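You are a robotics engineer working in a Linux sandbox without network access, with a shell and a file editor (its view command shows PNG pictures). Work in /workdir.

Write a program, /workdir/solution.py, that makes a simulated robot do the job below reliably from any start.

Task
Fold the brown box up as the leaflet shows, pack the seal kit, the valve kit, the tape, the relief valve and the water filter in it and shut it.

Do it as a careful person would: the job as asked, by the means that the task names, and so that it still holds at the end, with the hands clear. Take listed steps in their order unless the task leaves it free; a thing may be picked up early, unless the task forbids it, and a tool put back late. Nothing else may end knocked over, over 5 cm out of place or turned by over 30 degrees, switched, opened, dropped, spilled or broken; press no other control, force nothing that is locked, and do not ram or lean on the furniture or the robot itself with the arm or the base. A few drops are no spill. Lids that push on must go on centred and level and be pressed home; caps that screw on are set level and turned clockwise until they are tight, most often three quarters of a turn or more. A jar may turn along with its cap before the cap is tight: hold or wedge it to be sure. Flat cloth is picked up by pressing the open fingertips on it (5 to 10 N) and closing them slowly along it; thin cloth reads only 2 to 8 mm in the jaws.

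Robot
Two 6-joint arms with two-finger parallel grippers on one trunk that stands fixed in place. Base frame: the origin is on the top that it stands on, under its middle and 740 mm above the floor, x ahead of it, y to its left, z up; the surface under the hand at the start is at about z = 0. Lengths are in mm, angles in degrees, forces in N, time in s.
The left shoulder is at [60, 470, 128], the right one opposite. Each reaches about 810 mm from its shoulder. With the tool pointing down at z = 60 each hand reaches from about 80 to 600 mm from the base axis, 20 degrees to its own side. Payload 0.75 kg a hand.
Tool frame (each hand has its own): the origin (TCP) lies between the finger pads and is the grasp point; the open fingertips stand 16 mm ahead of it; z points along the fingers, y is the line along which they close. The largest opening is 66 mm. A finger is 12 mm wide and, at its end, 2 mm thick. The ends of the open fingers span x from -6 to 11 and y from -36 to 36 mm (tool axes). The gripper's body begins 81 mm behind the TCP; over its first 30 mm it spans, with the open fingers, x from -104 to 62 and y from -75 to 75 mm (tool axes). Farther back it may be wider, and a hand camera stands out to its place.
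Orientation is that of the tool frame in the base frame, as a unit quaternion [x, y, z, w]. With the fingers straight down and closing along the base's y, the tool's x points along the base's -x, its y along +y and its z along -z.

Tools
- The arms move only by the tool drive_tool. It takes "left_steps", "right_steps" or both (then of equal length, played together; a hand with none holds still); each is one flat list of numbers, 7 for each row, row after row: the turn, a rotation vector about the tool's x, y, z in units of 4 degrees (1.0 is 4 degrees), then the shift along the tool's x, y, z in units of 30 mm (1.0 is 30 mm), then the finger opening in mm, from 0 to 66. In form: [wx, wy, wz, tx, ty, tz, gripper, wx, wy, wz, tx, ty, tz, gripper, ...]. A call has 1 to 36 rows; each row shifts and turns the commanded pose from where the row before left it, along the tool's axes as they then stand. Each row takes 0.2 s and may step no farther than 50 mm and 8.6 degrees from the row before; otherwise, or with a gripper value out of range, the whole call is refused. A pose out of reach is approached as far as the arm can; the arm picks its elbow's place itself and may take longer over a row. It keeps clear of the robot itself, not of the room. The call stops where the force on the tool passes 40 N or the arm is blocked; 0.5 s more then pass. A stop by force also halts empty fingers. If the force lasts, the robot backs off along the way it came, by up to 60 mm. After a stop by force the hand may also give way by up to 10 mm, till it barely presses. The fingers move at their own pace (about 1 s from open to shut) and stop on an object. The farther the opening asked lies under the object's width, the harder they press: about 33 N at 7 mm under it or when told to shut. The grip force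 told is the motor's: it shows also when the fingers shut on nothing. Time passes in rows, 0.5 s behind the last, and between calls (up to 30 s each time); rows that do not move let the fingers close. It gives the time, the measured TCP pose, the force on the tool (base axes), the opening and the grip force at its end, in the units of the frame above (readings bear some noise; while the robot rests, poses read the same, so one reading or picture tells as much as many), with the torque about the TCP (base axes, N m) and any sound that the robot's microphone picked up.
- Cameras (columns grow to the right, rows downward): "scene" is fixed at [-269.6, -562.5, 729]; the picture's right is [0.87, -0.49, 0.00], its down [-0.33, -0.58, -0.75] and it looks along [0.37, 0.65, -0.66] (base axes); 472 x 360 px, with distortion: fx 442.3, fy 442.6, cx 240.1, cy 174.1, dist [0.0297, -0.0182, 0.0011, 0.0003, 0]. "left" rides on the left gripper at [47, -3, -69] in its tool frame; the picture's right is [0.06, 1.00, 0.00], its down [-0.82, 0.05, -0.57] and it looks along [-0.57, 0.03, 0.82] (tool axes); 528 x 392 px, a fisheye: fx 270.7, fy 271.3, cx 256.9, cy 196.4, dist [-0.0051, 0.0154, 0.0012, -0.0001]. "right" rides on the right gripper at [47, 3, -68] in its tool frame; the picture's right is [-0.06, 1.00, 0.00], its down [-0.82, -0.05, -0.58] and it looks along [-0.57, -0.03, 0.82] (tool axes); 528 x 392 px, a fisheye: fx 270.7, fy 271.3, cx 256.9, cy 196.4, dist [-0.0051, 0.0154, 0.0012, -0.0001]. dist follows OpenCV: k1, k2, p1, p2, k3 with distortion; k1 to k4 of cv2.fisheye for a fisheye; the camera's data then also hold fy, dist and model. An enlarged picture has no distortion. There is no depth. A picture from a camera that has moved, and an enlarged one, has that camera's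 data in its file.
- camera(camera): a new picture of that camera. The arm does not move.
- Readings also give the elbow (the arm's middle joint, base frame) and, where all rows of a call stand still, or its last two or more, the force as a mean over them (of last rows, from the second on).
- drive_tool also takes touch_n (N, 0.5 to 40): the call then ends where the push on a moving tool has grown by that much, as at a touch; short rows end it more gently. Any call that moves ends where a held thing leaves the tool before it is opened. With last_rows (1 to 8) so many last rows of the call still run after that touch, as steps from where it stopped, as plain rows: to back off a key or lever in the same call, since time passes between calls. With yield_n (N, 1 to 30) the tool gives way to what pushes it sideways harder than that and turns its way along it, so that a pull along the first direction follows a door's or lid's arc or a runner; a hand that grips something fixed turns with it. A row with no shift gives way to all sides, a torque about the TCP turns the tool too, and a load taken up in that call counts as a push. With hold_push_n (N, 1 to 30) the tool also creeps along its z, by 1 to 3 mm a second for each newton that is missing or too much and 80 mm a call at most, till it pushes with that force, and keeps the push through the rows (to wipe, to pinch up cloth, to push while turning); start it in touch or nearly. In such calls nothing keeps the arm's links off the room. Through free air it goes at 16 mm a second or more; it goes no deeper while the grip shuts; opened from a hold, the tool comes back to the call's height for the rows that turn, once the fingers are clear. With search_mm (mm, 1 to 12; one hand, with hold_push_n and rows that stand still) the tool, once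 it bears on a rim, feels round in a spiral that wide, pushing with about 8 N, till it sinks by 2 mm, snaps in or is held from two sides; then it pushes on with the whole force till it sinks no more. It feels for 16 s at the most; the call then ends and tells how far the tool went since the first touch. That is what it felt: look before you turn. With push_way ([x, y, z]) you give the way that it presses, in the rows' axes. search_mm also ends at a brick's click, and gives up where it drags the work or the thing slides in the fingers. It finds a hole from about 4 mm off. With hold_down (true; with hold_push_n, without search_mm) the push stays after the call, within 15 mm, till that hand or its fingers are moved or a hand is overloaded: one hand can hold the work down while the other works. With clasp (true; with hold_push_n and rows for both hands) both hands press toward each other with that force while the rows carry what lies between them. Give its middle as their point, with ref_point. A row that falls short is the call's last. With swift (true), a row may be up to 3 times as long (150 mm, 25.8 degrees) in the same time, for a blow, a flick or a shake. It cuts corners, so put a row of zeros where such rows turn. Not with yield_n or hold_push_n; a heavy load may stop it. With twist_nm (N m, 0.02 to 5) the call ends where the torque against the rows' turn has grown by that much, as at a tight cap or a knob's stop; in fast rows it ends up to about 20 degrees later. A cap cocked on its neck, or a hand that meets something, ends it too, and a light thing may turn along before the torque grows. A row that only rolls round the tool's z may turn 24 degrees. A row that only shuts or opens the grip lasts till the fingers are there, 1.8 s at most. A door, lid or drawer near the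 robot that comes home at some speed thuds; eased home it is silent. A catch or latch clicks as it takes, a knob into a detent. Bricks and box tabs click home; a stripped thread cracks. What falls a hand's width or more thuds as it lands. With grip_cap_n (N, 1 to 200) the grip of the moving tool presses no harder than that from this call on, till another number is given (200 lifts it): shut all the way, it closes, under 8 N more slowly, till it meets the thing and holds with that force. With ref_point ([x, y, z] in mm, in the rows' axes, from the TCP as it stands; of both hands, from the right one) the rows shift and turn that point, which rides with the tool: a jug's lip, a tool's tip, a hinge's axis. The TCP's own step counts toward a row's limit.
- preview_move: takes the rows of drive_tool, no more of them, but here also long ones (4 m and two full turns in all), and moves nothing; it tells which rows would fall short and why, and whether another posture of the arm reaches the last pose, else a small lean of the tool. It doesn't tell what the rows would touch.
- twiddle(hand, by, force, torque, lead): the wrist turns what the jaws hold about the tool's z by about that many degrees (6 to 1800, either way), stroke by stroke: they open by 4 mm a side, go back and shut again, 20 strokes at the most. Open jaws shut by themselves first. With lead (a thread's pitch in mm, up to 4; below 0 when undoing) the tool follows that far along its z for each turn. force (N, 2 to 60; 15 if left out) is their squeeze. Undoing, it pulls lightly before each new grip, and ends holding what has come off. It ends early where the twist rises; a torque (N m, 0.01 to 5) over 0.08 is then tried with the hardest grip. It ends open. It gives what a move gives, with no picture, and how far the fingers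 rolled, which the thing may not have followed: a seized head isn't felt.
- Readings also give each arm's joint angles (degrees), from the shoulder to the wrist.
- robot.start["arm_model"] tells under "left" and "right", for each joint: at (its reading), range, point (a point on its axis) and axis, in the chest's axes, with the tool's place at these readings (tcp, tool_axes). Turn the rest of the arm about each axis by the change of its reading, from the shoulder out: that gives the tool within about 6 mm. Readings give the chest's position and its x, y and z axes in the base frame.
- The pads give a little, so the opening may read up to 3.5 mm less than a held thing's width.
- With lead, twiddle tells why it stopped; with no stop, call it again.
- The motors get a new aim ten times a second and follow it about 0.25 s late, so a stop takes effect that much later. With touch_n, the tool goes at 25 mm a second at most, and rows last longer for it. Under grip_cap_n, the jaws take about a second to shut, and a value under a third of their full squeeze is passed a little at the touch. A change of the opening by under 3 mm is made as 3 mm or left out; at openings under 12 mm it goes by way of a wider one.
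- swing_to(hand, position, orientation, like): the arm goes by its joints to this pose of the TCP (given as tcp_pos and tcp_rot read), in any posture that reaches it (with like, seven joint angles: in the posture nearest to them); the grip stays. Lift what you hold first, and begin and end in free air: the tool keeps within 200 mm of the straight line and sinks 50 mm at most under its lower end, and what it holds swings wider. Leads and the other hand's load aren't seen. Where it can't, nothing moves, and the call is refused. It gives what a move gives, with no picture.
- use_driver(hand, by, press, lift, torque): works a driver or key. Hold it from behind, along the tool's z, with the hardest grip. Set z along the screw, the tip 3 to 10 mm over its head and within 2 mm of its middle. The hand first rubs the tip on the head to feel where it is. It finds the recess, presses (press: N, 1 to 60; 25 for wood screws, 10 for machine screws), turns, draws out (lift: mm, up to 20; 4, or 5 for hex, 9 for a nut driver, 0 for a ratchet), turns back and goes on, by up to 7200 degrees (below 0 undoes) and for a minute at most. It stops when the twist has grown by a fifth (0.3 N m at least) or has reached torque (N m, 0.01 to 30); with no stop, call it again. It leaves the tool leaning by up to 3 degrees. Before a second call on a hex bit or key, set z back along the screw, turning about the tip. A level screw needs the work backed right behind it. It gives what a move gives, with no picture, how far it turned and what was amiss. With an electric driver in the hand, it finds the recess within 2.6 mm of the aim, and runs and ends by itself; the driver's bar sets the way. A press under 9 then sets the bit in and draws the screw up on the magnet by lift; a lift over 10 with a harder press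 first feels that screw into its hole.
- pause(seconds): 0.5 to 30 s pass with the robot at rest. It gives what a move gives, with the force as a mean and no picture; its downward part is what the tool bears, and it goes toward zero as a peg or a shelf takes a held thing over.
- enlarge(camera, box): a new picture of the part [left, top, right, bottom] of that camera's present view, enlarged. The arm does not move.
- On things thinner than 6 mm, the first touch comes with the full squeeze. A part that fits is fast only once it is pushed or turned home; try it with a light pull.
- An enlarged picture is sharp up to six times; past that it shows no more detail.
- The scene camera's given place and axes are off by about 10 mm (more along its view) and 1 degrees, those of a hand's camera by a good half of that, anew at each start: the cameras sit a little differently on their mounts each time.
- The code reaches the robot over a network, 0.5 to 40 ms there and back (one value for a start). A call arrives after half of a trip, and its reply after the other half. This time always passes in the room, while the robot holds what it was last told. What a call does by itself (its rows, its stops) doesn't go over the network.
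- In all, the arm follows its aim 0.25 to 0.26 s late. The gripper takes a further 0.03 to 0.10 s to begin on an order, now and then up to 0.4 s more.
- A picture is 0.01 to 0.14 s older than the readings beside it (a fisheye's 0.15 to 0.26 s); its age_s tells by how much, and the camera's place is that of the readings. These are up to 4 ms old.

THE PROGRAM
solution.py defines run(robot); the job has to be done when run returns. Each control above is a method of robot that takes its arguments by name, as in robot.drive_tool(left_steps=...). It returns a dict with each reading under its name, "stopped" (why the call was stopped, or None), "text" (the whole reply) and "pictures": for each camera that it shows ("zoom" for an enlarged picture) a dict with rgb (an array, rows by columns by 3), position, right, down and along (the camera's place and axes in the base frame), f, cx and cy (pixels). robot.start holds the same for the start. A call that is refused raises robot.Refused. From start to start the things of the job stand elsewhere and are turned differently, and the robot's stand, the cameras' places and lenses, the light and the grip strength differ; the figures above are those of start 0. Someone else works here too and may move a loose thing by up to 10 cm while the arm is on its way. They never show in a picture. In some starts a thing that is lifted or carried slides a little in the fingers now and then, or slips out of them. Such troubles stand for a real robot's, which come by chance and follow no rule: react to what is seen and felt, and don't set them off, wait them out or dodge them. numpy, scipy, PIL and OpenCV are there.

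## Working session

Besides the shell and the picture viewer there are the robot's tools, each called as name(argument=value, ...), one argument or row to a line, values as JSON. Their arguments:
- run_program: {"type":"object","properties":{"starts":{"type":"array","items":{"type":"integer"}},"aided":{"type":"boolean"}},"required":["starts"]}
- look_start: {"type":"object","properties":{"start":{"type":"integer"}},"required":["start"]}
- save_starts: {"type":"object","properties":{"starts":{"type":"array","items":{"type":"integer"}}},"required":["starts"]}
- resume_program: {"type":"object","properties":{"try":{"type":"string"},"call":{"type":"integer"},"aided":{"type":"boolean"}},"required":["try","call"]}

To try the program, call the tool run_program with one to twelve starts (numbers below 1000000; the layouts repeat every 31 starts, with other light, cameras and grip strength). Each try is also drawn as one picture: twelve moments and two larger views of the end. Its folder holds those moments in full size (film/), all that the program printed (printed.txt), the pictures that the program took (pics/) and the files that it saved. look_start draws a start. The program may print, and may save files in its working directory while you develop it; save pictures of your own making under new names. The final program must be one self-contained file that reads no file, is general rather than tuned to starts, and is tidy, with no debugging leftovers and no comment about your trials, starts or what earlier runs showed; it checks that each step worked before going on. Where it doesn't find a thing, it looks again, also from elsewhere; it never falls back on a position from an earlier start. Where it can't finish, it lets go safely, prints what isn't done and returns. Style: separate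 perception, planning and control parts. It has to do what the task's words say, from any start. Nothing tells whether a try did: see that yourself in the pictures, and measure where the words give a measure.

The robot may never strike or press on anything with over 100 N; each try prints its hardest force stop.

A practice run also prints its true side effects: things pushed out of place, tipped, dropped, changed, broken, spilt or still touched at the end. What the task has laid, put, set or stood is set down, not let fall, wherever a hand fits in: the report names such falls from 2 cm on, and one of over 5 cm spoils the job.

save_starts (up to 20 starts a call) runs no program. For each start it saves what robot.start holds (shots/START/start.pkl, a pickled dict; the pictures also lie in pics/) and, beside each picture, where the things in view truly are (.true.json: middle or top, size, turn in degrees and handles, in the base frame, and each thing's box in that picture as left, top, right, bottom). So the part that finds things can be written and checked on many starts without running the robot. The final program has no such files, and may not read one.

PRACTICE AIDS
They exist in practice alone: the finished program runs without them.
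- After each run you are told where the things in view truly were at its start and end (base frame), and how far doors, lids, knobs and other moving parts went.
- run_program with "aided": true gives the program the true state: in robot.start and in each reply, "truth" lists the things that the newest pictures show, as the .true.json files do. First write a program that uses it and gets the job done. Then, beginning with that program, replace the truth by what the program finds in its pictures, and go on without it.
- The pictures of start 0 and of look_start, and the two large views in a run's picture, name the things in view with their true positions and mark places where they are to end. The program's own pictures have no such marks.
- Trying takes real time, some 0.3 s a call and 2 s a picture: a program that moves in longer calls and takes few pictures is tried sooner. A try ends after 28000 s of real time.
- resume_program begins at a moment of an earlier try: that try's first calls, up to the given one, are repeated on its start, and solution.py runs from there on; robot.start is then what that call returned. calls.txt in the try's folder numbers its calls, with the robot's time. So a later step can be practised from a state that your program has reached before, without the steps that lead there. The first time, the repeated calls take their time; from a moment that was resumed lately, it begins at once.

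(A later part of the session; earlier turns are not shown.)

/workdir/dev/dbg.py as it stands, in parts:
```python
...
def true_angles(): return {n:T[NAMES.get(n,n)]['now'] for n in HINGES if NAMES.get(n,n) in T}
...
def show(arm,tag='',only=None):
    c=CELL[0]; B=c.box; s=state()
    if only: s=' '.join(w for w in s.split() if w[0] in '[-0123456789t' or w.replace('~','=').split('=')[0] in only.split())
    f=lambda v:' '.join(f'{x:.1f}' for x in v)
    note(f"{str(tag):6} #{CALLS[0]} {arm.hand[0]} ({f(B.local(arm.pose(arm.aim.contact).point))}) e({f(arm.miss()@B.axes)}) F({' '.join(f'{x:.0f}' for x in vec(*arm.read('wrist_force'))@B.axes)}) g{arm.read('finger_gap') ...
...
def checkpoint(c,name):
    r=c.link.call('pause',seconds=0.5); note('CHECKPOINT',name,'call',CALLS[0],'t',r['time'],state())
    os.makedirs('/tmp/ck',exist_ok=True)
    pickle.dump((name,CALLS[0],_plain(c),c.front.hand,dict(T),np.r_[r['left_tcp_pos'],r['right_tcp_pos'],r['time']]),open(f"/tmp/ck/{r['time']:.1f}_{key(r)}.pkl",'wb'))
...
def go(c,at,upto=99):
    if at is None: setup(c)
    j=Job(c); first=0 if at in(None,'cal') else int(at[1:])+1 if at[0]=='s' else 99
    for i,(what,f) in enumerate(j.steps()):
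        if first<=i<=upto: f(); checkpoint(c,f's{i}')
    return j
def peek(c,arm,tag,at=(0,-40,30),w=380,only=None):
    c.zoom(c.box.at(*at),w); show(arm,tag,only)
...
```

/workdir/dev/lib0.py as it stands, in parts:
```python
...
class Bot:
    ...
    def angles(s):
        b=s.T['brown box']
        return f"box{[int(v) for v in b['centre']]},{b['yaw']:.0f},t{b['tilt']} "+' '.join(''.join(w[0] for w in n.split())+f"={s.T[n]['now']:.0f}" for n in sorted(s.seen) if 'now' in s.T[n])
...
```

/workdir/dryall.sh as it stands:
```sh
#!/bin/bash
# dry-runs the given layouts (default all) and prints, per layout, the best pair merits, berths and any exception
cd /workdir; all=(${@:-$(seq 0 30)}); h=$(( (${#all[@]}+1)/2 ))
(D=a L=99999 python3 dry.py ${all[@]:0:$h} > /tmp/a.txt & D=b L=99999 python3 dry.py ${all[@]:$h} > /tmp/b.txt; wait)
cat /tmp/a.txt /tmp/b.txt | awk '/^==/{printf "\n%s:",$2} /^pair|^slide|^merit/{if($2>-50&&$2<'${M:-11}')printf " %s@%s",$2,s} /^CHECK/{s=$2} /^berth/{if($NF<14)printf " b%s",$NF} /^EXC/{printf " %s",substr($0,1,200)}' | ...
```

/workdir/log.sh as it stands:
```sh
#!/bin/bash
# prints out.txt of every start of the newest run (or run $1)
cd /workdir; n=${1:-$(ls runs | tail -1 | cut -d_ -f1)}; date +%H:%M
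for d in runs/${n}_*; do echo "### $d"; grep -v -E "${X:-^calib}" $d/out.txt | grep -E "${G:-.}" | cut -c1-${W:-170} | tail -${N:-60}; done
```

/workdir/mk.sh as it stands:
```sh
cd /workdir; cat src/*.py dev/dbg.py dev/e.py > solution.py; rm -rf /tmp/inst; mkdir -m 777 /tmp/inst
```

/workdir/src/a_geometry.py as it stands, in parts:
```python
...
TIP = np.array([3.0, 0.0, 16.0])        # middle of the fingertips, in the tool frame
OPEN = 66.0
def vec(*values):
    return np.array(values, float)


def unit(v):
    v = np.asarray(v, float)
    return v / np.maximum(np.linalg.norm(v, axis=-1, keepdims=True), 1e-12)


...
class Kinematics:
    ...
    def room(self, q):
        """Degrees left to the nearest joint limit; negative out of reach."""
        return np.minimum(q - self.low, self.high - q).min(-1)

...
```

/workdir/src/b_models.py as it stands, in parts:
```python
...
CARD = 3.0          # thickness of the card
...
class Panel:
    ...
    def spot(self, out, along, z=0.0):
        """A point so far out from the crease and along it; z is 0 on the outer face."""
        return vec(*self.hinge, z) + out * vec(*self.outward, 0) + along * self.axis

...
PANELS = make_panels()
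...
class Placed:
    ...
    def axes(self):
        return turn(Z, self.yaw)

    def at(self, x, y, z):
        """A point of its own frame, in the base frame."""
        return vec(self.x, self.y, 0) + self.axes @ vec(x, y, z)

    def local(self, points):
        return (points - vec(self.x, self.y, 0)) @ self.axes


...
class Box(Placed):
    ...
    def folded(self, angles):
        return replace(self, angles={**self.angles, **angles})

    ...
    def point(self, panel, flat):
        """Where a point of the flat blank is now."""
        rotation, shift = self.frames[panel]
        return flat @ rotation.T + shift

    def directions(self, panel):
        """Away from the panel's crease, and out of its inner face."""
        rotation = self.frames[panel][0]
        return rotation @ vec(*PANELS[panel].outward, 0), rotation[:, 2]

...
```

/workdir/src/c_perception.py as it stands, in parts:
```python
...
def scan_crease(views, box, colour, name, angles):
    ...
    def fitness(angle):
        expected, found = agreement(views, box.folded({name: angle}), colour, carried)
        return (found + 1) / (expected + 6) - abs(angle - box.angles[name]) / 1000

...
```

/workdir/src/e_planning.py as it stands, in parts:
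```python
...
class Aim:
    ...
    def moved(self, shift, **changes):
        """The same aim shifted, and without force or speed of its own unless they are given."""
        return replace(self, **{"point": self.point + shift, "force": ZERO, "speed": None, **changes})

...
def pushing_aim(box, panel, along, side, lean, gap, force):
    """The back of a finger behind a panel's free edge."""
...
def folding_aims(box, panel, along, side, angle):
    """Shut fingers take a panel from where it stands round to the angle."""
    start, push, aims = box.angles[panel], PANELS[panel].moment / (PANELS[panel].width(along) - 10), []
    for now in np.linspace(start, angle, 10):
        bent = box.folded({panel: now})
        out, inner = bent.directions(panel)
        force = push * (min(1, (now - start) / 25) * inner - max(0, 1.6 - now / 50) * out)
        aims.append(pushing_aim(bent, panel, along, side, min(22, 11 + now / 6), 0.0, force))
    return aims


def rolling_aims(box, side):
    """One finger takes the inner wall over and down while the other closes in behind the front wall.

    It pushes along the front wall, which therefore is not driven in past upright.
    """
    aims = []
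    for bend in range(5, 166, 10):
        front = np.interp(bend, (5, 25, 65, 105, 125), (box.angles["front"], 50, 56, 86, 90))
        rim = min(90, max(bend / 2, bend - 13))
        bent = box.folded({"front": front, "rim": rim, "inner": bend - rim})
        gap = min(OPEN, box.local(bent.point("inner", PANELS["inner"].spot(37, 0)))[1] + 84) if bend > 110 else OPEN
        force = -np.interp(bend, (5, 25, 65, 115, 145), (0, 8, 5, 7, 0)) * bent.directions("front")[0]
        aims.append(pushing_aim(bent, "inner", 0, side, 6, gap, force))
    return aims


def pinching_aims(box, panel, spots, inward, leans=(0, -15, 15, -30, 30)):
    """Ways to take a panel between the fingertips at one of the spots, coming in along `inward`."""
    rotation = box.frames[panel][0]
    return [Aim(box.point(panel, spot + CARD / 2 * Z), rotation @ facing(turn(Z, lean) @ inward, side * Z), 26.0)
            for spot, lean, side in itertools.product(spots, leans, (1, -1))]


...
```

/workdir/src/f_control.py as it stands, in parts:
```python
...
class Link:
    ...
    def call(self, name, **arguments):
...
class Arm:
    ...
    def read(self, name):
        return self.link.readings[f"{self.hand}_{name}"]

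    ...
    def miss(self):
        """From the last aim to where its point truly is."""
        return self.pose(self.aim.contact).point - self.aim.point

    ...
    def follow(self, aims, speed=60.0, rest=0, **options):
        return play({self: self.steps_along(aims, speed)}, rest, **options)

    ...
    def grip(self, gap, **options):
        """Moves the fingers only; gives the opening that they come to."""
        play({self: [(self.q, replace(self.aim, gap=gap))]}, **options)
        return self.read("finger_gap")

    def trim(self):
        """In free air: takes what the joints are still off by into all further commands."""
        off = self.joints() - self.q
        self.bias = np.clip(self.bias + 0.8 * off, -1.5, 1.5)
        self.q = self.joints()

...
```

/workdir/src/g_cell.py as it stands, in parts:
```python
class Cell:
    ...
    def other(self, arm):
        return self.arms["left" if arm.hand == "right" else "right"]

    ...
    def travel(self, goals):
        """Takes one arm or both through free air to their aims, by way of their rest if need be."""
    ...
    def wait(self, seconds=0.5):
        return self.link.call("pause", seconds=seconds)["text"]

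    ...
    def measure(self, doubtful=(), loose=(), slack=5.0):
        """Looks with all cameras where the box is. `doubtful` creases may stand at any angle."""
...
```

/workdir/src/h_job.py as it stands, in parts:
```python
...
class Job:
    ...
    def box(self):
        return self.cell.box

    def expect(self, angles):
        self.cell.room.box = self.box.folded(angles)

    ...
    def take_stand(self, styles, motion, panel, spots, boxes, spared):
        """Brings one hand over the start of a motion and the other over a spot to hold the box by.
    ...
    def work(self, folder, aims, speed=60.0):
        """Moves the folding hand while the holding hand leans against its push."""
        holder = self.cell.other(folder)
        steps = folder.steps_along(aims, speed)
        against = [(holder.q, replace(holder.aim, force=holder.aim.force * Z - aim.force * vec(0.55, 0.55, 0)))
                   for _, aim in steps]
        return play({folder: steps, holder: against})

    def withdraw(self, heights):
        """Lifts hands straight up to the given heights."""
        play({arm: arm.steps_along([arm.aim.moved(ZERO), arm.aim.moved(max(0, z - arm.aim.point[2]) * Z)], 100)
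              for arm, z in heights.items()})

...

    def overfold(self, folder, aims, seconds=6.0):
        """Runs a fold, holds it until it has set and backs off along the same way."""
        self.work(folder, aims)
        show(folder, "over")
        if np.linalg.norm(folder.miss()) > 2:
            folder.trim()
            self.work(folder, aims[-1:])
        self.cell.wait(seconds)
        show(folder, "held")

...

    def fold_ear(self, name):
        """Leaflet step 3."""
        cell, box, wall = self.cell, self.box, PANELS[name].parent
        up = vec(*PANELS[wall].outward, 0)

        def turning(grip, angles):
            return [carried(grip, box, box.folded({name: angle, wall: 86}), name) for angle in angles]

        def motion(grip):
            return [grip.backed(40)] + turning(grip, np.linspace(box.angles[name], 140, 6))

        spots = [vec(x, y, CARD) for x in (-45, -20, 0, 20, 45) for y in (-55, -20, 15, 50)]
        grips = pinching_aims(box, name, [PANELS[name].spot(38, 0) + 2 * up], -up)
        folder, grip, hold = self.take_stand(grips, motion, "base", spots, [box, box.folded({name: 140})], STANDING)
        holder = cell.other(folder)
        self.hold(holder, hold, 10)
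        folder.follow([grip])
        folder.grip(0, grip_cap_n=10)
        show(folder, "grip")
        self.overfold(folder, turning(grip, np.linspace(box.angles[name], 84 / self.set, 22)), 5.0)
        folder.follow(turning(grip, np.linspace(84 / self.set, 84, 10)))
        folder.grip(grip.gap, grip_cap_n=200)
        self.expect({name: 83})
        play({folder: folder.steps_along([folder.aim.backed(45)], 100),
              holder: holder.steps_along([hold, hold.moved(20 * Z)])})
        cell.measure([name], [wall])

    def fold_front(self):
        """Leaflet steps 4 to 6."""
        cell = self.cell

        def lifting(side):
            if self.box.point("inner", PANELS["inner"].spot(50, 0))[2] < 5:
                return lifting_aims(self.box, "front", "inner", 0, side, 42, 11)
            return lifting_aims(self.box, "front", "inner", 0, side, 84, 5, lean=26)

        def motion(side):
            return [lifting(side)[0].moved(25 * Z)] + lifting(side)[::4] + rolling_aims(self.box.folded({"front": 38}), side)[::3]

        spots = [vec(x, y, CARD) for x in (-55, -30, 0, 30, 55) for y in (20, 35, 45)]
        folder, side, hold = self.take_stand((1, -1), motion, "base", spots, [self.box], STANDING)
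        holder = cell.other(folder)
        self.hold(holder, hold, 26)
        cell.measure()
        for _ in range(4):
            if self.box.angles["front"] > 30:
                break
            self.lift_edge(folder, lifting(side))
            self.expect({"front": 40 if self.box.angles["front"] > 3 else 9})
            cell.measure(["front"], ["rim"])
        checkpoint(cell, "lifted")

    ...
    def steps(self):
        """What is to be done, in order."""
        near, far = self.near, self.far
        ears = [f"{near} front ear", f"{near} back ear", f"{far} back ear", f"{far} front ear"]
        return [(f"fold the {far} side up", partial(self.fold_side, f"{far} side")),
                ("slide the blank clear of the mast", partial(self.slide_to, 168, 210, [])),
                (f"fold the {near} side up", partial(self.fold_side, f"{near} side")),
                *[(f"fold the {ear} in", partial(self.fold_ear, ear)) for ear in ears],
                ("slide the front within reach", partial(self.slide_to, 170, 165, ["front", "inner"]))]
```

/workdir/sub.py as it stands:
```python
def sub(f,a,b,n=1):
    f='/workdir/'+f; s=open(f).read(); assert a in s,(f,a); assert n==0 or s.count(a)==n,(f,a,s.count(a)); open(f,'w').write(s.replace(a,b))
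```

```bash
cd /workdir && X='^pair|^over|^RES|^real' W=190 ./log.sh | sed 's/ [lr]be.[0-9]*//g'
```

```text
11:47
### runs/036_start2
meas #200 t334 [-0.3  0.9 -0. ] front 38/39 rim 3/1
15     #204 l (-2.4 -151.6 78.9) e(-2.4 4.0 6.0) F(1 -11 4) g66 [172 -165 180] front=52 rim=1 inner=1 rs=77 rfe=82 ls=73 lfe=83
35     #206 l (-1.3 -118.8 91.2) e(-1.3 6.2 4.4) F(2 -9 3) g66 [172 -165 180] front=69 rim=5 inner=4 rs=76 rfe=83 ls=73 lfe=83
55     #208 l (-0.9 -94.7 90.9) e(-0.9 6.0 4.2) F(2 -9 1) g66 [172 -165 180] front=82 rim=6 inner=5 rs=76 rfe=87 ls=73 lfe=87
75     #210 l (-1.6 -70.0 83.9) e(-1.6 4.7 3.8) F(3 -13 2) g66 [172 -165 180] front=95 rim=8 inner=6 rs=76 rfe=109 ls=73 lfe=105
95     #212 l (-1.7 -43.7 67.7) e(-1.7 5.5 6.2) F(2 -13 4) g66 [172 -165 180] front=103 rim=42 inner=12 rs=72 rfe=148 ls=68 lfe=136
115    #214 l (-1.9 -35.9 50.3) e(-1.9 6.2 8.4) F(2 -11 6) g42 [172 -165 180] front=108 rim=72 inner=10 rs=66 rfe=160 ls=66 lfe=160
135    #216 l (-1.4 -38.4 39.7) e(-1.4 9.1 10.0) F(-3 13 3) g37 [172 -165 180] front=108 rim=95 inner=8 rs=63 rfe=167 ls=63 lfe=167
155    #218 l (-1.7 -46.2 39.6) e(-1.7 11.5 17.6) F(-1 10 6) g27 [172 -165 180] front=104 rim=106 inner=8 rs=63 rfe=169 ls=63 lfe=169
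  ! ['stopped in row 1 (left hand): the held thing left the tool; the commanded pose is now the measured one']
EXC play:1173 < work:1386 < exp:1664 < run:1605 <run_path>.Trouble: stopped in row 1 (left hand): the held thing left the tool; the commanded pose is now the measured one
```

```bash
cd /workdir
cat > /tmp/p.py <<'EOF'
exec(open('/workdir/sub.py').read())
s=open('src/e_planning.py').read()
a=s.index('def rolling_aims('); b=s.index('def pinching_aims(')
s=s[:a]+'''def rolling_aims(box, side):
    """One finger pushes the front wall up and takes the inner wall over and down; the other closes in behind."""
    aims = []
    for share in np.linspace(0, 1, 6):
        bent = box.folded({"front": box.angles["front"] * (1 - share) + 86 * share})
        aims.append(pushing_aim(bent, "inner", 0, side, 14, OPEN, 2 * share * bent.directions("inner")[1]))
    for bend in range(15, 166, 10):
        rim = min(90, max(bend / 2, bend - 13))
        bent = box.folded({"front": 88 if bend < 110 else 90, "rim": rim, "inner": bend - rim})
        gap = box.local(bent.point("inner", PANELS["inner"].spot(37, 0)))[1] + 84 + max(0, 120 - bend)
        force = np.interp(bend, (15, 75, 115, 145), (3, 6, 6, 0)) * unit(bent.directions("inner")[1] - Z / 2)
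        aims.append(pushing_aim(bent, "inner", 0, side, 14 - bend / 20, min(OPEN, gap), force))
    return aims


'''+s[b:]
open('src/e_planning.py','w').write(s)
sub('src/h_job.py','def fold_ear(self, name):','def fold_ear(self, name, angle):')
sub('src/h_job.py','np.linspace(box.angles[name], 140, 6)','np.linspace(box.angles[name], angle, 6)')
sub('src/h_job.py','box.folded({name: 140})','box.folded({name: angle})')
sub('src/h_job.py','box.angles[name], 84 / self.set, 22)','box.angles[name], angle, 22)')
sub('src/h_job.py','np.linspace(84 / self.set, 84, 10)','np.linspace(angle, self.set * angle, 10)')
sub('src/h_job.py','{name: 83}','{name: self.set * angle}')
sub('src/h_job.py','partial(self.fold_ear, ear)','partial(self.fold_ear, ear, 98 if "front" in ear else 145)')
sub('src/h_job.py','''            cell.measure(["front"], ["rim"])
''','''            cell.measure(["front"])
''')
EOF
python3 /tmp/p.py; cat > dev/e.py <<'EOF'
def exp(c,at):
    j=go(c,at)
    if at!='lifted': j.fold_front()
    F=c.front; side=int(np.sign(F.aim.tool[:,1]@c.box.axes@-Y))
    r=rolling_aims(c.box,side); out=c.box.axes@-Y
    c.travel({F:r[0].moved(14*out+5*Z)}); F.trim(); F.follow([r[0].moved(7*out)])
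    j.work(F,r[:6]); peek(c,F,'up')
    for i in range(6,22,2):
        j.work(F,r[i:i+2],30); peek(c,F,10*i-35)
    F.follow([replace(F.aim,point=c.box.at(0,-78,18),contact=TIP,gap=0)],30,rest=4); peek(c,F,'sq')
    F.grip(30); peek(c,F,'open')
    checkpoint(c,'front')
EOF
./mk.sh; ./dryall.sh 2
```

```text
2: -5.5@s7
```

resume_program(
  try="033_start2",
  call=90,
  aided=true,
)

```text
start 2: the program ran to its end; ended at 336 s after 105 calls; force stops 1, the hardest at 40 N; side effects: kit box is still touched; kit box inner is still touched; picture: runs/037_start2/film.png
truly, at the start (base frame, mm): brown box middle [186.0, -96.0, 2.0], turned -165.0 degrees; seal kit middle [210.0, 186.0, 22.0], turned 177.0 degrees; brown box inside top [186.0, -98.0, 3.0], turned -165.0 degrees; valve kit middle [212.0, 286.0, 22.0], turned -178.0 degrees; tape middle [110.0, 189.0, 21.0], turned 89.0 degrees; relief valve middle [107.0, 289.0, 23.0], turned 89.0 degrees; water filter middle [21.0, 241.0, 23.0], turned 179.0 degrees; brown box lid flap middle [265.0, -395.0, 2.0], turned to 0.0 degrees (shut 90.0, open 0.0); brown box left lid wing middle [359.0, -272.0, 2.0], turned to 0.0 degrees (shut 90.0, open 0.0); brown box lid middle [240.0, -300.0, 2.0], turned to -0.0 degrees (shut 90.0, open 0.0); brown box right lid wing middle [123.0, -335.0, 2.0], turned to 0.0 degrees (shut 90.0, open 0.0); brown box left back ear middle [342.0, -166.0, 2.0], turned to 0.0 degrees (shut 90.0, open 0.0); brown box back wall middle [214.0, -201.0, 2.0], turned to -0.0 degrees (shut 90.0, open 0.0); spares board middle [126.0, 239.0, 6.0], turned 89.0 degrees; brown box right back ear middle [85.0, -234.0, 2.0], turned to 0.0 degrees (shut 90.0, open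 0.0)
truly, at the end (base frame, mm): brown box middle [171.0, -169.0, 2.0], turned 179.0 degrees; seal kit middle [210.0, 186.0, 22.0], turned 177.0 degrees; brown box inside top [171.0, -170.0, 3.0], turned 179.0 degrees; valve kit middle [212.0, 286.0, 22.0], turned -178.0 degrees; tape middle [110.0, 189.0, 21.0], turned 89.0 degrees; relief valve middle [107.0, 289.0, 23.0], turned 89.0 degrees; brown box inner wall middle [172.0, -117.0, 79.0], turned to 9.8 degrees (shut 90.0, open 0.0); brown box wall top middle [172.0, -98.0, 57.0], turned to 20.4 degrees (shut 90.0, open 0.0); brown box front wall middle [172.0, -92.0, 28.0], turned to 100.5 degrees (shut 90.0, open 0.0); brown box right back ear middle [77.0, -250.0, 38.0], turned to 81.8 degrees (shut 90.0, open 0.0); brown box back wall middle [170.0, -277.0, 2.0], turned to 0.1 degrees (shut 90.0, open 0.0); brown box right side middle [53.0, -167.0, 25.0], turned to 62.4 degrees (shut 90.0, open 0.0); brown box left front ear middle [268.0, -104.0, 37.0], turned to 115.6 degrees (shut 90.0, open 0.0); brown box right front ear middle [77.0, -102.0, 37.0], turned to 115.7 degrees (shut 90.0, open 0.0); brown box left back ear middle [264.0, -251.0, 39.0], turned to 84.5 degrees (shut 90.0, open 0.0); brown box left side middle [291.0, -170.0, 25.0], turned to 61.9 degrees (shut 90.0, open 0.0)
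truly, parts that move: brown box lid flap turns from 90 (shut) to 0 (open) degrees: 0 at the start, 0 to 0 on the way, 0 at the end; brown box left lid wing turns from 90 (shut) to 0 (open) degrees: 0 at the start, 0 to 0 on the way, 0 at the end; brown box lid turns from 90 (shut) to 0 (open) degrees: -0 at the start, -0.2 to 0.1 on the way, 0.1 at the end; brown box right lid wing turns from 90 (shut) to 0 (open) degrees: 0 at the start, 0 to 0.1 on the way, 0.1 at the end; brown box left back ear turns from 90 (shut) to 0 (open) degrees: 0 at the start, -0.3 to 145.6 on the way, 84.5 at the end; brown box back wall turns from 90 (shut) to 0 (open) degrees: -0 at the start, -1.1 to 0.1 on the way, 0.1 at the end; brown box right back ear turns from 90 (shut) to 0 (open) degrees: 0 at the start, -0.5 to 140.1 on the way, 81.8 at the end; brown box inner wall turns from 90 (shut) to 0 (open) degrees: -0 at the start, -0.1 to 12 on the way, 9.8 at the end
```

```bash
cd /workdir && X='^pair|^over|^RES|^real|^grip|^down|^push|^slid|^berth' W=170 ./log.sh | sed 's/ [lr]be.[0-9]*//g'
```

```text
12:00
### runs/037_start2
held   #96 r (69.9 -74.7 33.0) e(-1.2 -1.5 -0.5) F(-2 7 -0) g2 [153 -207 179] rs=85 rfe=95 ls=74
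meas #103 t180 [-0.5  1.2  0.3] rfe 55/54 rs 77/78
CHECKPOINT s3 call 104 t 181.8 [153 -207 179] rs=78 rfe=54 ls=74
held   #111 r (87.2 47.8 32.5) e(0.4 0.4 0.0) F(-1 12 13) g3 [153 -206 179] front=1 rs=79 rfe=54 ls=74
meas #118 t211 [0.2 0.9 0.3]/82 rs 78/79
CHECKPOINT s4 call 119 t 212.1 [153 -206 179] front=1 rs=79 rfe=54 ls=74
held   #126 r (-87.2 46.8 32.3) e(-0.4 -0.6 -0.2) F(4 3 -0) g2 [153 -205 179] front=1 rs=79 rfe=54 ls=84
meas #133 t242 [-0.  -0.2  0.3]/84 ls 73/74
CHECKPOINT s5 call 134 t 242.9 [153 -205 179] front=1 rs=79 rfe=54 ls=74
held   #141 r (-70.8 -74.3 32.4) e(0.2 -1.1 -1.1) F(5 5 -2) g2 [155 -205 179] front=1 rs=79 rfe~54 ls=86 lfe=97
meas #148 t273 [-0.4  0.4  0.5] lfe 3/55 ls 75/74
  BAD {'left front ear': 55.2}
CHECKPOINT s6 call 149 t 274.7 [155 -204 179] front=1 rs=79 rfe=54 ls=74 lfe=55
meas #160 t290 [0.2 0.5 0.2] ls 74/74
CHECKPOINT s7 call 161 t 291.0 [170 -166 -180] rs~78 rfe=54 ls=74 lfe=55
meas #167 t299 [0.3 1.2 0.3]
lift   #170 l (-0.6 -156.5 74.6) e(-0.6 8.3 -0.7) F(1 -12 -1) g66 [170 -166 -180] front=28 rim=21 inner=12 rs=72 rfe=57 ls~74 lfe=56
meas #175 t312 [0.5 0.9 0.2] front 8/7
lift   #178 l (-1.5 -90.3 115.5) e(-1.5 4.3 2.6) F(2 -12 -2) g66 [170 -166 -180] front=82 rim=14 inner=6 rs=63 rfe=86 ls~74 lfe=86
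meas #183 t323 [0.8 0.7 0.1] front 42/38
CHECKPOINT lifted call 184 t 324.3 [170 -166 -180] front=38 rim=8 inner=1 rs=64 rfe=57 ls~74 lfe=55
up     #188 l (-0.1 -87.4 99.9) e(-0.1 5.2 1.9) F(2 -9 -1) g66 [170 -166 -180] front=80 rim=12 inner=4 rs=62 rfe=85 ls~74 lfe=84
25     #190 l (-0.1 -64.3 98.1) e(-0.1 4.8 2.3) F(2 -12 -1) g66 [170 -166 -180] front=93 rim=13 inner=5 rs=63 rfe=99 ls~74 lfe=99
45     #192 l (-0.3 -50.2 93.1) e(-0.3 5.7 4.7) F(2 -12 0) g66 [170 -166 -180] front=99 rim=17 inner=9 rs=64 rfe=111 ls~74 lfe=111
65     #194 l (-0.6 -43.7 90.1) e(-0.6 2.3 13.0) F(4 -24 10) g64 [171 -166 -180] front=100 rim=20 inner=11 rs=64 rfe=115 ls~74 lfe=115
  ! ['stopped in row 4 (left hand): the force on the tool passed its limit at 40 N (the readings are from after the stop); the commanded pose is now the measured one']
EXC play:1172 < work:1385 < exp:1662 < run:1604 <run_path>.Trouble: stopped in row 4 (left hand): the force on the tool passed its limit at 40 N (the readings are from af
```

```bash
cd /workdir
grep -h -E "s.1[2-9][0-9]" runs/030*/out.txt runs/031*/out.txt | cut -c1-170 | head -20; cat runs/033_start2/calls.txt | sed -n '78,84p'
```

```text
real 202 cpu 1 [53 179 7] rs=147 rbe=-33 rfe=-33
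0s:128,128>64.4 0s:128,128>67.6 0s:130,130>70.3 3s:130,131>75.9 10s:131,132>78.2 30s:130,133>79.0 60s:131,134>79.7 w79.6(72s) w79.6(64s) w79.6(74s) [53 179 7] rs=80
78 132.7 s camera
79 132.7 s camera
80 132.7 s enlarge
81 135.0 s drive_tool
82 138.8 s drive_tool
83 145.3 s pause
84 147.2 s drive_tool
```

```bash
cd /workdir && cat > /tmp/p.py <<'EOF'
exec(open('/workdir/sub.py').read())
sub('src/h_job.py','partial(self.fold_ear, ear, 98 if "front" in ear else 145)','partial(self.fold_ear, ear, 147)')
EOF
python3 /tmp/p.py; cat > dev/e.py <<'EOF'
def exp(c,at):
    j=go(c,at,2)
    for name in ('right side','left side'):
        panel=PANELS[name]; out=c.box.axes@vec(*panel.outward,0)
        spots=[panel.spot(-i,a,CARD) for i in (105,120,135,150) for a in (-15,0,15)]
        mo=lambda st:[folding_aims(c.box,name,*st,150)[0].moved(14*out+25*Z)]+folding_aims(c.box,name,*st,150)[::3]
        K,st,hold=j.take_stand(list(itertools.product((0,),(1,-1))),mo,'base',spots,[c.box,c.box.folded({name:150})],[])
        F=c.other(K); j.hold(F,hold,20)
        aims=folding_aims(c.box,name,*st,135); j.work(K,[aims[0].moved(8*out)]+aims); peek(c,K,135,(0,0,20))
        for a,f in ((141,9),(146,13),(150,17))+(((155,22),) if name[0]=='l' else ()):
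            aim=folding_aims(c.box,name,*st,a)[-1]; j.work(K,[replace(aim,force=f*unit(aim.force))],20); peek(c,K,a,(0,0,20))
        c.wait(8); peek(c,K,'dwell',(0,0,20))
        j.work(K,[a.moved(4*out) for a in aims[::-3]]+[aims[0].moved(12*out+30*Z)],90); j.expect({name:86}); c.measure([name]); show(K,'rest')
        j.withdraw({F:25,K:75})
    checkpoint(c,'s2')
EOF
./mk.sh; ./dryall.sh 2
```

```text
(no output)
```

resume_program(
  try="033_start2",
  call=90,
  aided=true,
)

```text
start 2: the program ran to its end; ended at 206 s after 40 calls; force stops 0; side effects: none; picture: runs/038_start2/film.png
truly, at the start (base frame, mm): brown box middle [186.0, -96.0, 2.0], turned -165.0 degrees; seal kit middle [210.0, 186.0, 22.0], turned 177.0 degrees; brown box inside top [186.0, -98.0, 3.0], turned -165.0 degrees; valve kit middle [212.0, 286.0, 22.0], turned -178.0 degrees; tape middle [110.0, 189.0, 21.0], turned 89.0 degrees; relief valve middle [107.0, 289.0, 23.0], turned 89.0 degrees; water filter middle [21.0, 241.0, 23.0], turned 179.0 degrees; brown box lid flap middle [265.0, -395.0, 2.0], turned to 0.0 degrees (shut 90.0, open 0.0); brown box left lid wing middle [359.0, -272.0, 2.0], turned to 0.0 degrees (shut 90.0, open 0.0); brown box lid middle [240.0, -300.0, 2.0], turned to -0.0 degrees (shut 90.0, open 0.0); brown box right lid wing middle [123.0, -335.0, 2.0], turned to 0.0 degrees (shut 90.0, open 0.0); brown box left back ear middle [342.0, -166.0, 2.0], turned to 0.0 degrees (shut 90.0, open 0.0); brown box back wall middle [214.0, -201.0, 2.0], turned to -0.0 degrees (shut 90.0, open 0.0); spares board middle [126.0, 239.0, 6.0], turned 89.0 degrees; brown box right back ear middle [85.0, -234.0, 2.0], turned to 0.0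 degrees (shut 90.0, open 0.0)
truly, at the end (base frame, mm): brown box middle [154.0, -208.0, 2.0], turned -180.0 degrees; seal kit middle [210.0, 186.0, 22.0], turned 177.0 degrees; brown box inside top [154.0, -210.0, 3.0], turned -180.0 degrees; valve kit middle [212.0, 286.0, 22.0], turned -178.0 degrees; tape middle [110.0, 189.0, 21.0], turned 89.0 degrees; relief valve middle [107.0, 289.0, 23.0], turned 89.0 degrees; brown box left side middle [258.0, -208.0, 28.0], turned to 95.0 degrees (shut 90.0, open 0.0); brown box right side middle [49.0, -208.0, 28.0], turned to 92.2 degrees (shut 90.0, open 0.0); brown box front wall middle [154.0, -100.0, 2.0], turned to 0.0 degrees (shut 90.0, open 0.0); brown box left front ear middle [278.0, -108.0, 30.0], turned to -42.0 degrees (shut 90.0, open 0.0); brown box back wall middle [154.0, -317.0, 2.0], turned to 0.0 degrees (shut 90.0, open 0.0); brown box left back ear middle [278.0, -308.0, 30.0], turned to -42.0 degrees (shut 90.0, open 0.0); brown box wall top middle [154.0, -70.0, 2.0], turned to 0.0 degrees (shut 90.0, open 0.0); brown box right front ear middle [33.0, -105.0, 29.0], turned to -32.6 degrees (shut 90.0, open 0.0); brown box right back ear middle [33.0, -311.0, 29.0], turned to -32.5 degrees (shut 90.0, open 0.0); brown box inner wall middle [154.0, -41.0, 2.0], turned to -0.0 degrees (shut 90.0, open 0.0)
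truly, parts that move: brown box lid flap turns from 90 (shut) to 0 (open) degrees: 0 at the start, 0 to 0 on the way, 0 at the end; brown box left lid wing turns from 90 (shut) to 0 (open) degrees: 0 at the start, 0 to 0 on the way, 0 at the end; brown box lid turns from 90 (shut) to 0 (open) degrees: -0 at the start, -0 to -0 on the way, -0 at the end; brown box right lid wing turns from 90 (shut) to 0 (open) degrees: 0 at the start, 0 to 0 on the way, 0 at the end; brown box left back ear turns from 90 (shut) to 0 (open) degrees: 0 at the start, -75.6 to 0 on the way, -42 at the end; brown box back wall turns from 90 (shut) to 0 (open) degrees: -0 at the start, -0 to 0.1 on the way, 0 at the end; brown box right back ear turns from 90 (shut) to 0 (open) degrees: 0 at the start, -60.8 to 0 on the way, -32.5 at the end; brown box right side turns from 90 (shut) to 0 (open) degrees: 78.2 at the start, 78.2 to 155.5 on the way, 92.2 at the end
```

```bash
cd /workdir && X='^pair|^over|^RES|^real|^grip|^down|^push|^slid|^berth' W=170 ./log.sh
```

```text
12:03
### runs/038_start2
135    #94 r (78.8 1.0 30.8) e(-1.0 1.0 0.5) F(5 2 9) g0 [154 -207 180] rs=137 rbe=-4 rfe=-4 ls=74
141    #96 r (76.4 1.2 28.4) e(-0.6 1.2 1.0) F(5 2 12) g0 [154 -207 180] rs=142 rbe=-14 rfe=-14 ls=74
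146    #98 r (75.0 0.9 26.3) e(0.2 0.9 1.6) F(8 2 16) g0 [154 -207 180] rs=146 rbe=-24 rfe=-24 ls=74
150    #100 r (73.7 1.0 24.7) e(0.4 1.0 2.3) F(9 2 19) g0 [154 -207 180] rs=149 rbe=-34 rfe=-34 ls=74
dwell  #102 r (71.6 0.7 20.6) e(-1.6 0.7 -1.9) F(6 -1 9) g0 [154 -207 180] rs=156 rbe=-61 rfe=-61 ls=74
meas #107 t172 [-0.   0.7 -0. ] rs 91/92
rest   #107 r (132.5 -2.1 70.1) e(0.9 -1.9 0.9) F(-0 -0 -4) g0 [154 -207 180] rs=92 rbe=-33 rfe=-33 ls=74
135    #113 r (-79.2 -0.8 32.4) e(0.6 -0.8 2.0) F(-7 -3 3) g0 [154 -208 180] rs=92 rbe=-33 rfe=-33 ls=134
141    #115 r (-77.6 -1.1 30.8) e(-0.6 -1.1 3.4) F(-6 0 7) g0 [154 -208 180] rs=92 rbe=-33 rfe=-33 ls=137 lbe=-5 lfe=-5
146    #117 r (-75.3 -1.2 28.3) e(-0.5 -1.2 3.6) F(-5 1 14) g0 [154 -208 180] rs=92 rbe=-33 rfe=-33 ls=142 lbe=-12 lfe=-12
150    #119 r (-73.7 -1.4 25.8) e(-0.4 -1.4 3.4) F(-7 2 20) g0 [154 -208 180] rs=92 rbe=-33 rfe=-33 ls=146 lbe=-24 lfe=-24
155    #121 r (-71.7 -1.3 23.3) e(-0.1 -1.3 3.8) F(-8 2 22) g0 [154 -208 180] rs=92 rbe=-33 rfe=-33 ls=150 lbe=-38 lfe=-38
dwell  #123 r (-68.8 -1.3 17.3) e(2.8 -1.3 -2.1) F(-8 -1 12) g0 [154 -208 180] rs=92 rbe=-32 rfe=-33 ls=160 lbe=-76 lfe=-76
meas #128 t203 [0.1 1.4 0. ] ls 114/95
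  BAD {'left side': 95.0}
rest   #128 r (-139.5 -0.8 70.4) e(-4.0 -0.6 2.5) F(0 0 -4) g0 [154 -208 180] rs=92 rbe=-32 rfe=-33 ls=95 lbe=-42 lfe=-42
CHECKPOINT s2 call 130 t 206.0 [154 -208 -180] rs=92 rbe=-32 rfe=-33 ls=95 lbe=-42 lfe=-42
```

```bash
cd /workdir
cat > /tmp/p.py <<'EOF'
exec(open('/workdir/sub.py').read())
sub('src/e_planning.py','force = push * (min(1, (now - start) / 25) * inner','force = push * ((min(1, (now - start) / 25) + max(0, now - 135) / 20) * inner')
s=open('src/h_job.py').read()
s=s.replace('132','146')
s=s.replace('''        show(folder, "over")
        if np.linalg.norm(folder.miss()) > 2:
            folder.trim()
            self.work(folder, aims[-1:])
        self.cell.wait(seconds)
''','''        show(folder, "over")
        for _ in range(3):
            self.cell.wait(seconds / 3 - 0.7)
            folder.trim()
            self.work(folder, aims[-1:])
''').replace('seconds=6.0','seconds=8.0').replace('angle, 22)), 5.0)','angle, 22)), 6.0)')
open('src/h_job.py','w').write(s)
EOF
python3 /tmp/p.py; cat > dev/e.py <<'EOF'
def exp(c,at):
    if at=='s2': c.room.box=c.box.folded({n:a for n,a in true_angles().items() if 'ear' in n})
    j=go(c,at)
    if at!='lifted': j.fold_front()
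    F=c.front; side=int(np.sign(F.aim.tool[:,1]@c.box.axes@-Y))
    r=rolling_aims(c.box,side); out=c.box.axes@-Y
    c.travel({F:r[0].moved(14*out+5*Z)}); F.trim(); F.follow([r[0].moved(7*out)])
    j.work(F,r[:6]); peek(c,F,'up')
    for i in range(6,22,2):
        j.work(F,r[i:i+2],30); peek(c,F,10*i-35)
    F.follow([replace(F.aim,point=c.box.at(0,-78,18),contact=TIP,gap=0)],30,rest=4); peek(c,F,'sq')
    F.grip(30); peek(c,F,'open')
    checkpoint(c,'front')
EOF
./mk.sh; ./dryall.sh 2
```

```text
2: -7.7@s7
```

resume_program(
  try="038_start2",
  call=130,
  aided=true,
)

```text
start 2: the program ran to its end; ended at 320 s after 61 calls; force stops 0; side effects: none; picture: runs/039_start2/film.png
truly, at the start (base frame, mm): brown box middle [186.0, -96.0, 2.0], turned -165.0 degrees; seal kit middle [210.0, 186.0, 22.0], turned 177.0 degrees; brown box inside top [186.0, -98.0, 3.0], turned -165.0 degrees; valve kit middle [212.0, 286.0, 22.0], turned -178.0 degrees; tape middle [110.0, 189.0, 21.0], turned 89.0 degrees; relief valve middle [107.0, 289.0, 23.0], turned 89.0 degrees; water filter middle [21.0, 241.0, 23.0], turned 179.0 degrees; brown box lid flap middle [265.0, -395.0, 2.0], turned to 0.0 degrees (shut 90.0, open 0.0); brown box left lid wing middle [359.0, -272.0, 2.0], turned to 0.0 degrees (shut 90.0, open 0.0); brown box lid middle [240.0, -300.0, 2.0], turned to -0.0 degrees (shut 90.0, open 0.0); brown box right lid wing middle [123.0, -335.0, 2.0], turned to 0.0 degrees (shut 90.0, open 0.0); brown box left back ear middle [342.0, -166.0, 2.0], turned to 0.0 degrees (shut 90.0, open 0.0); brown box back wall middle [214.0, -201.0, 2.0], turned to -0.0 degrees (shut 90.0, open 0.0); spares board middle [126.0,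 239.0, 6.0], turned 89.0 degrees; brown box right back ear middle [85.0, -234.0, 2.0], turned to 0.0 degrees (shut 90.0, open 0.0)
truly, at the end (base frame, mm): brown box middle [145.0, -208.0, 2.0], turned 177.0 degrees; seal kit middle [210.0, 186.0, 22.0], turned 177.0 degrees; brown box inside top [145.0, -210.0, 3.0], turned 177.0 degrees; valve kit middle [212.0, 286.0, 22.0], turned -178.0 degrees; relief valve middle [107.0, 289.0, 23.0], turned 89.0 degrees; water filter middle [21.0, 241.0, 23.0], turned 179.0 degrees; brown box front wall middle [150.0, -100.0, 2.0], turned to 0.9 degrees (shut 90.0, open 0.0); brown box left back ear middle [219.0, -292.0, 29.0], turned to 85.7 degrees (shut 90.0, open 0.0); brown box wall top middle [152.0, -70.0, 2.0], turned to -0.0 degrees (shut 90.0, open 0.0); brown box right front ear middle [69.0, -121.0, 30.0], turned to 79.0 degrees (shut 90.0, open 0.0); brown box left side middle [252.0, -213.0, 28.0], turned to 88.6 degrees (shut 90.0, open 0.0); brown box inner wall middle [153.0, -41.0, 3.0], turned to -0.0 degrees (shut 90.0, open 0.0); brown box left front ear middle [276.0, -114.0, 28.0], turned to -41.9 degrees (shut 90.0, open 0.0); brown box back wall middle [140.0, -316.0, 2.0], turned to -0.0 degrees (shut 90.0, open 0.0); brown box right side middle [36.0, -203.0, 28.0], turned to 85.3 degrees (shut 90.0, open 0.0); brown box right back ear middle [62.0, -285.0, 30.0], turned to 85.4 degrees (shut 90.0, open 0.0)
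truly, parts that move: brown box lid flap turns from 90 (shut) to 0 (open) degrees: 0 at the start, 0 to 0 on the way, 0 at the end; brown box left lid wing turns from 90 (shut) to 0 (open) degrees: 0 at the start, 0 to 0 on the way, 0 at the end; brown box lid turns from 90 (shut) to 0 (open) degrees: -0 at the start, -0 to -0 on the way, -0 at the end; brown box right lid wing turns from 90 (shut) to 0 (open) degrees: 0 at the start, 0 to 0.1 on the way, 0.1 at the end; brown box left back ear turns from 90 (shut) to 0 (open) degrees: 0 at the start, -75.6 to 146.4 on the way, 85.7 at the end; brown box back wall turns from 90 (shut) to 0 (open) degrees: -0 at the start, -1.3 to 0.1 on the way, -0 at the end; brown box right back ear turns from 90 (shut) to 0 (open) degrees: 0 at the start, -60.8 to 146.3 on the way, 85.4 at the end; brown box right side turns from 90 (shut) to 0 (open) degrees: 78.2 at the start, 78.2 to 155.5 on the way, 85.3 at the end
```

```bash
cd /workdir && X='^pair|^over|^RES|^real|^grip|^down|^push|^slid|^berth' W=170 ./log.sh | sed 's/ [lr]be[=~][0-9-]*//g'
```

```text
12:11
### runs/039_start2
held   #143 r (86.8 -51.8 35.1) e(-1.1 -5.2 2.8) F(-4 -12 18) g4 [145 -209 175] rs=82 rfe=135 ls=95 lfe=-42
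meas #150 t249 [-0.8  0.4  0.2] rfe 98/79 rs 87/87
  BAD {'right front ear': 79.1}
CHECKPOINT s3 call 151 t 250.8 [147 -209 177] rs=87 rfe=79 ls=95 lfe=-42
held   #163 r (88.5 46.9 32.0) e(0.6 0.3 -0.4) F(2 -5 -4) g2 [147 -209 177 t1] front=1 back=-1 rs=83 rfe=79 ls=95 lfe=-42
meas #170 t284 [-0.5  0.6  0.4] rbe 76/85 rs 84/85
  BAD {'right back ear': 85.4}
CHECKPOINT s4 call 171 t 285.7 [147 -209 177] front=1 rs=85 rfe=79 ls=95 lfe=-42
held   #183 r (-88.9 47.3 32.6) e(-1.0 0.7 0.2) F(-6 3 -1) g2 [147 -208 178] front=1 back=-1 rs=85 rfe=79 ls=86 lfe=-42
meas #190 t319 [-0.5  0.5  0.5] lbe 4/86 ls 88/89
  BAD {'left back ear': 85.7}
CHECKPOINT s5 call 191 t 320.4 [145 -208 177] front=1 rs=85 rfe=79 ls=89 lfe=-42
EXC take_stand:1370 < _dts:1652 < fold_ear:1461 < go:1635 < exp:1656 < run:1604 <run_path>.Trouble: the hands have no room to work together
```

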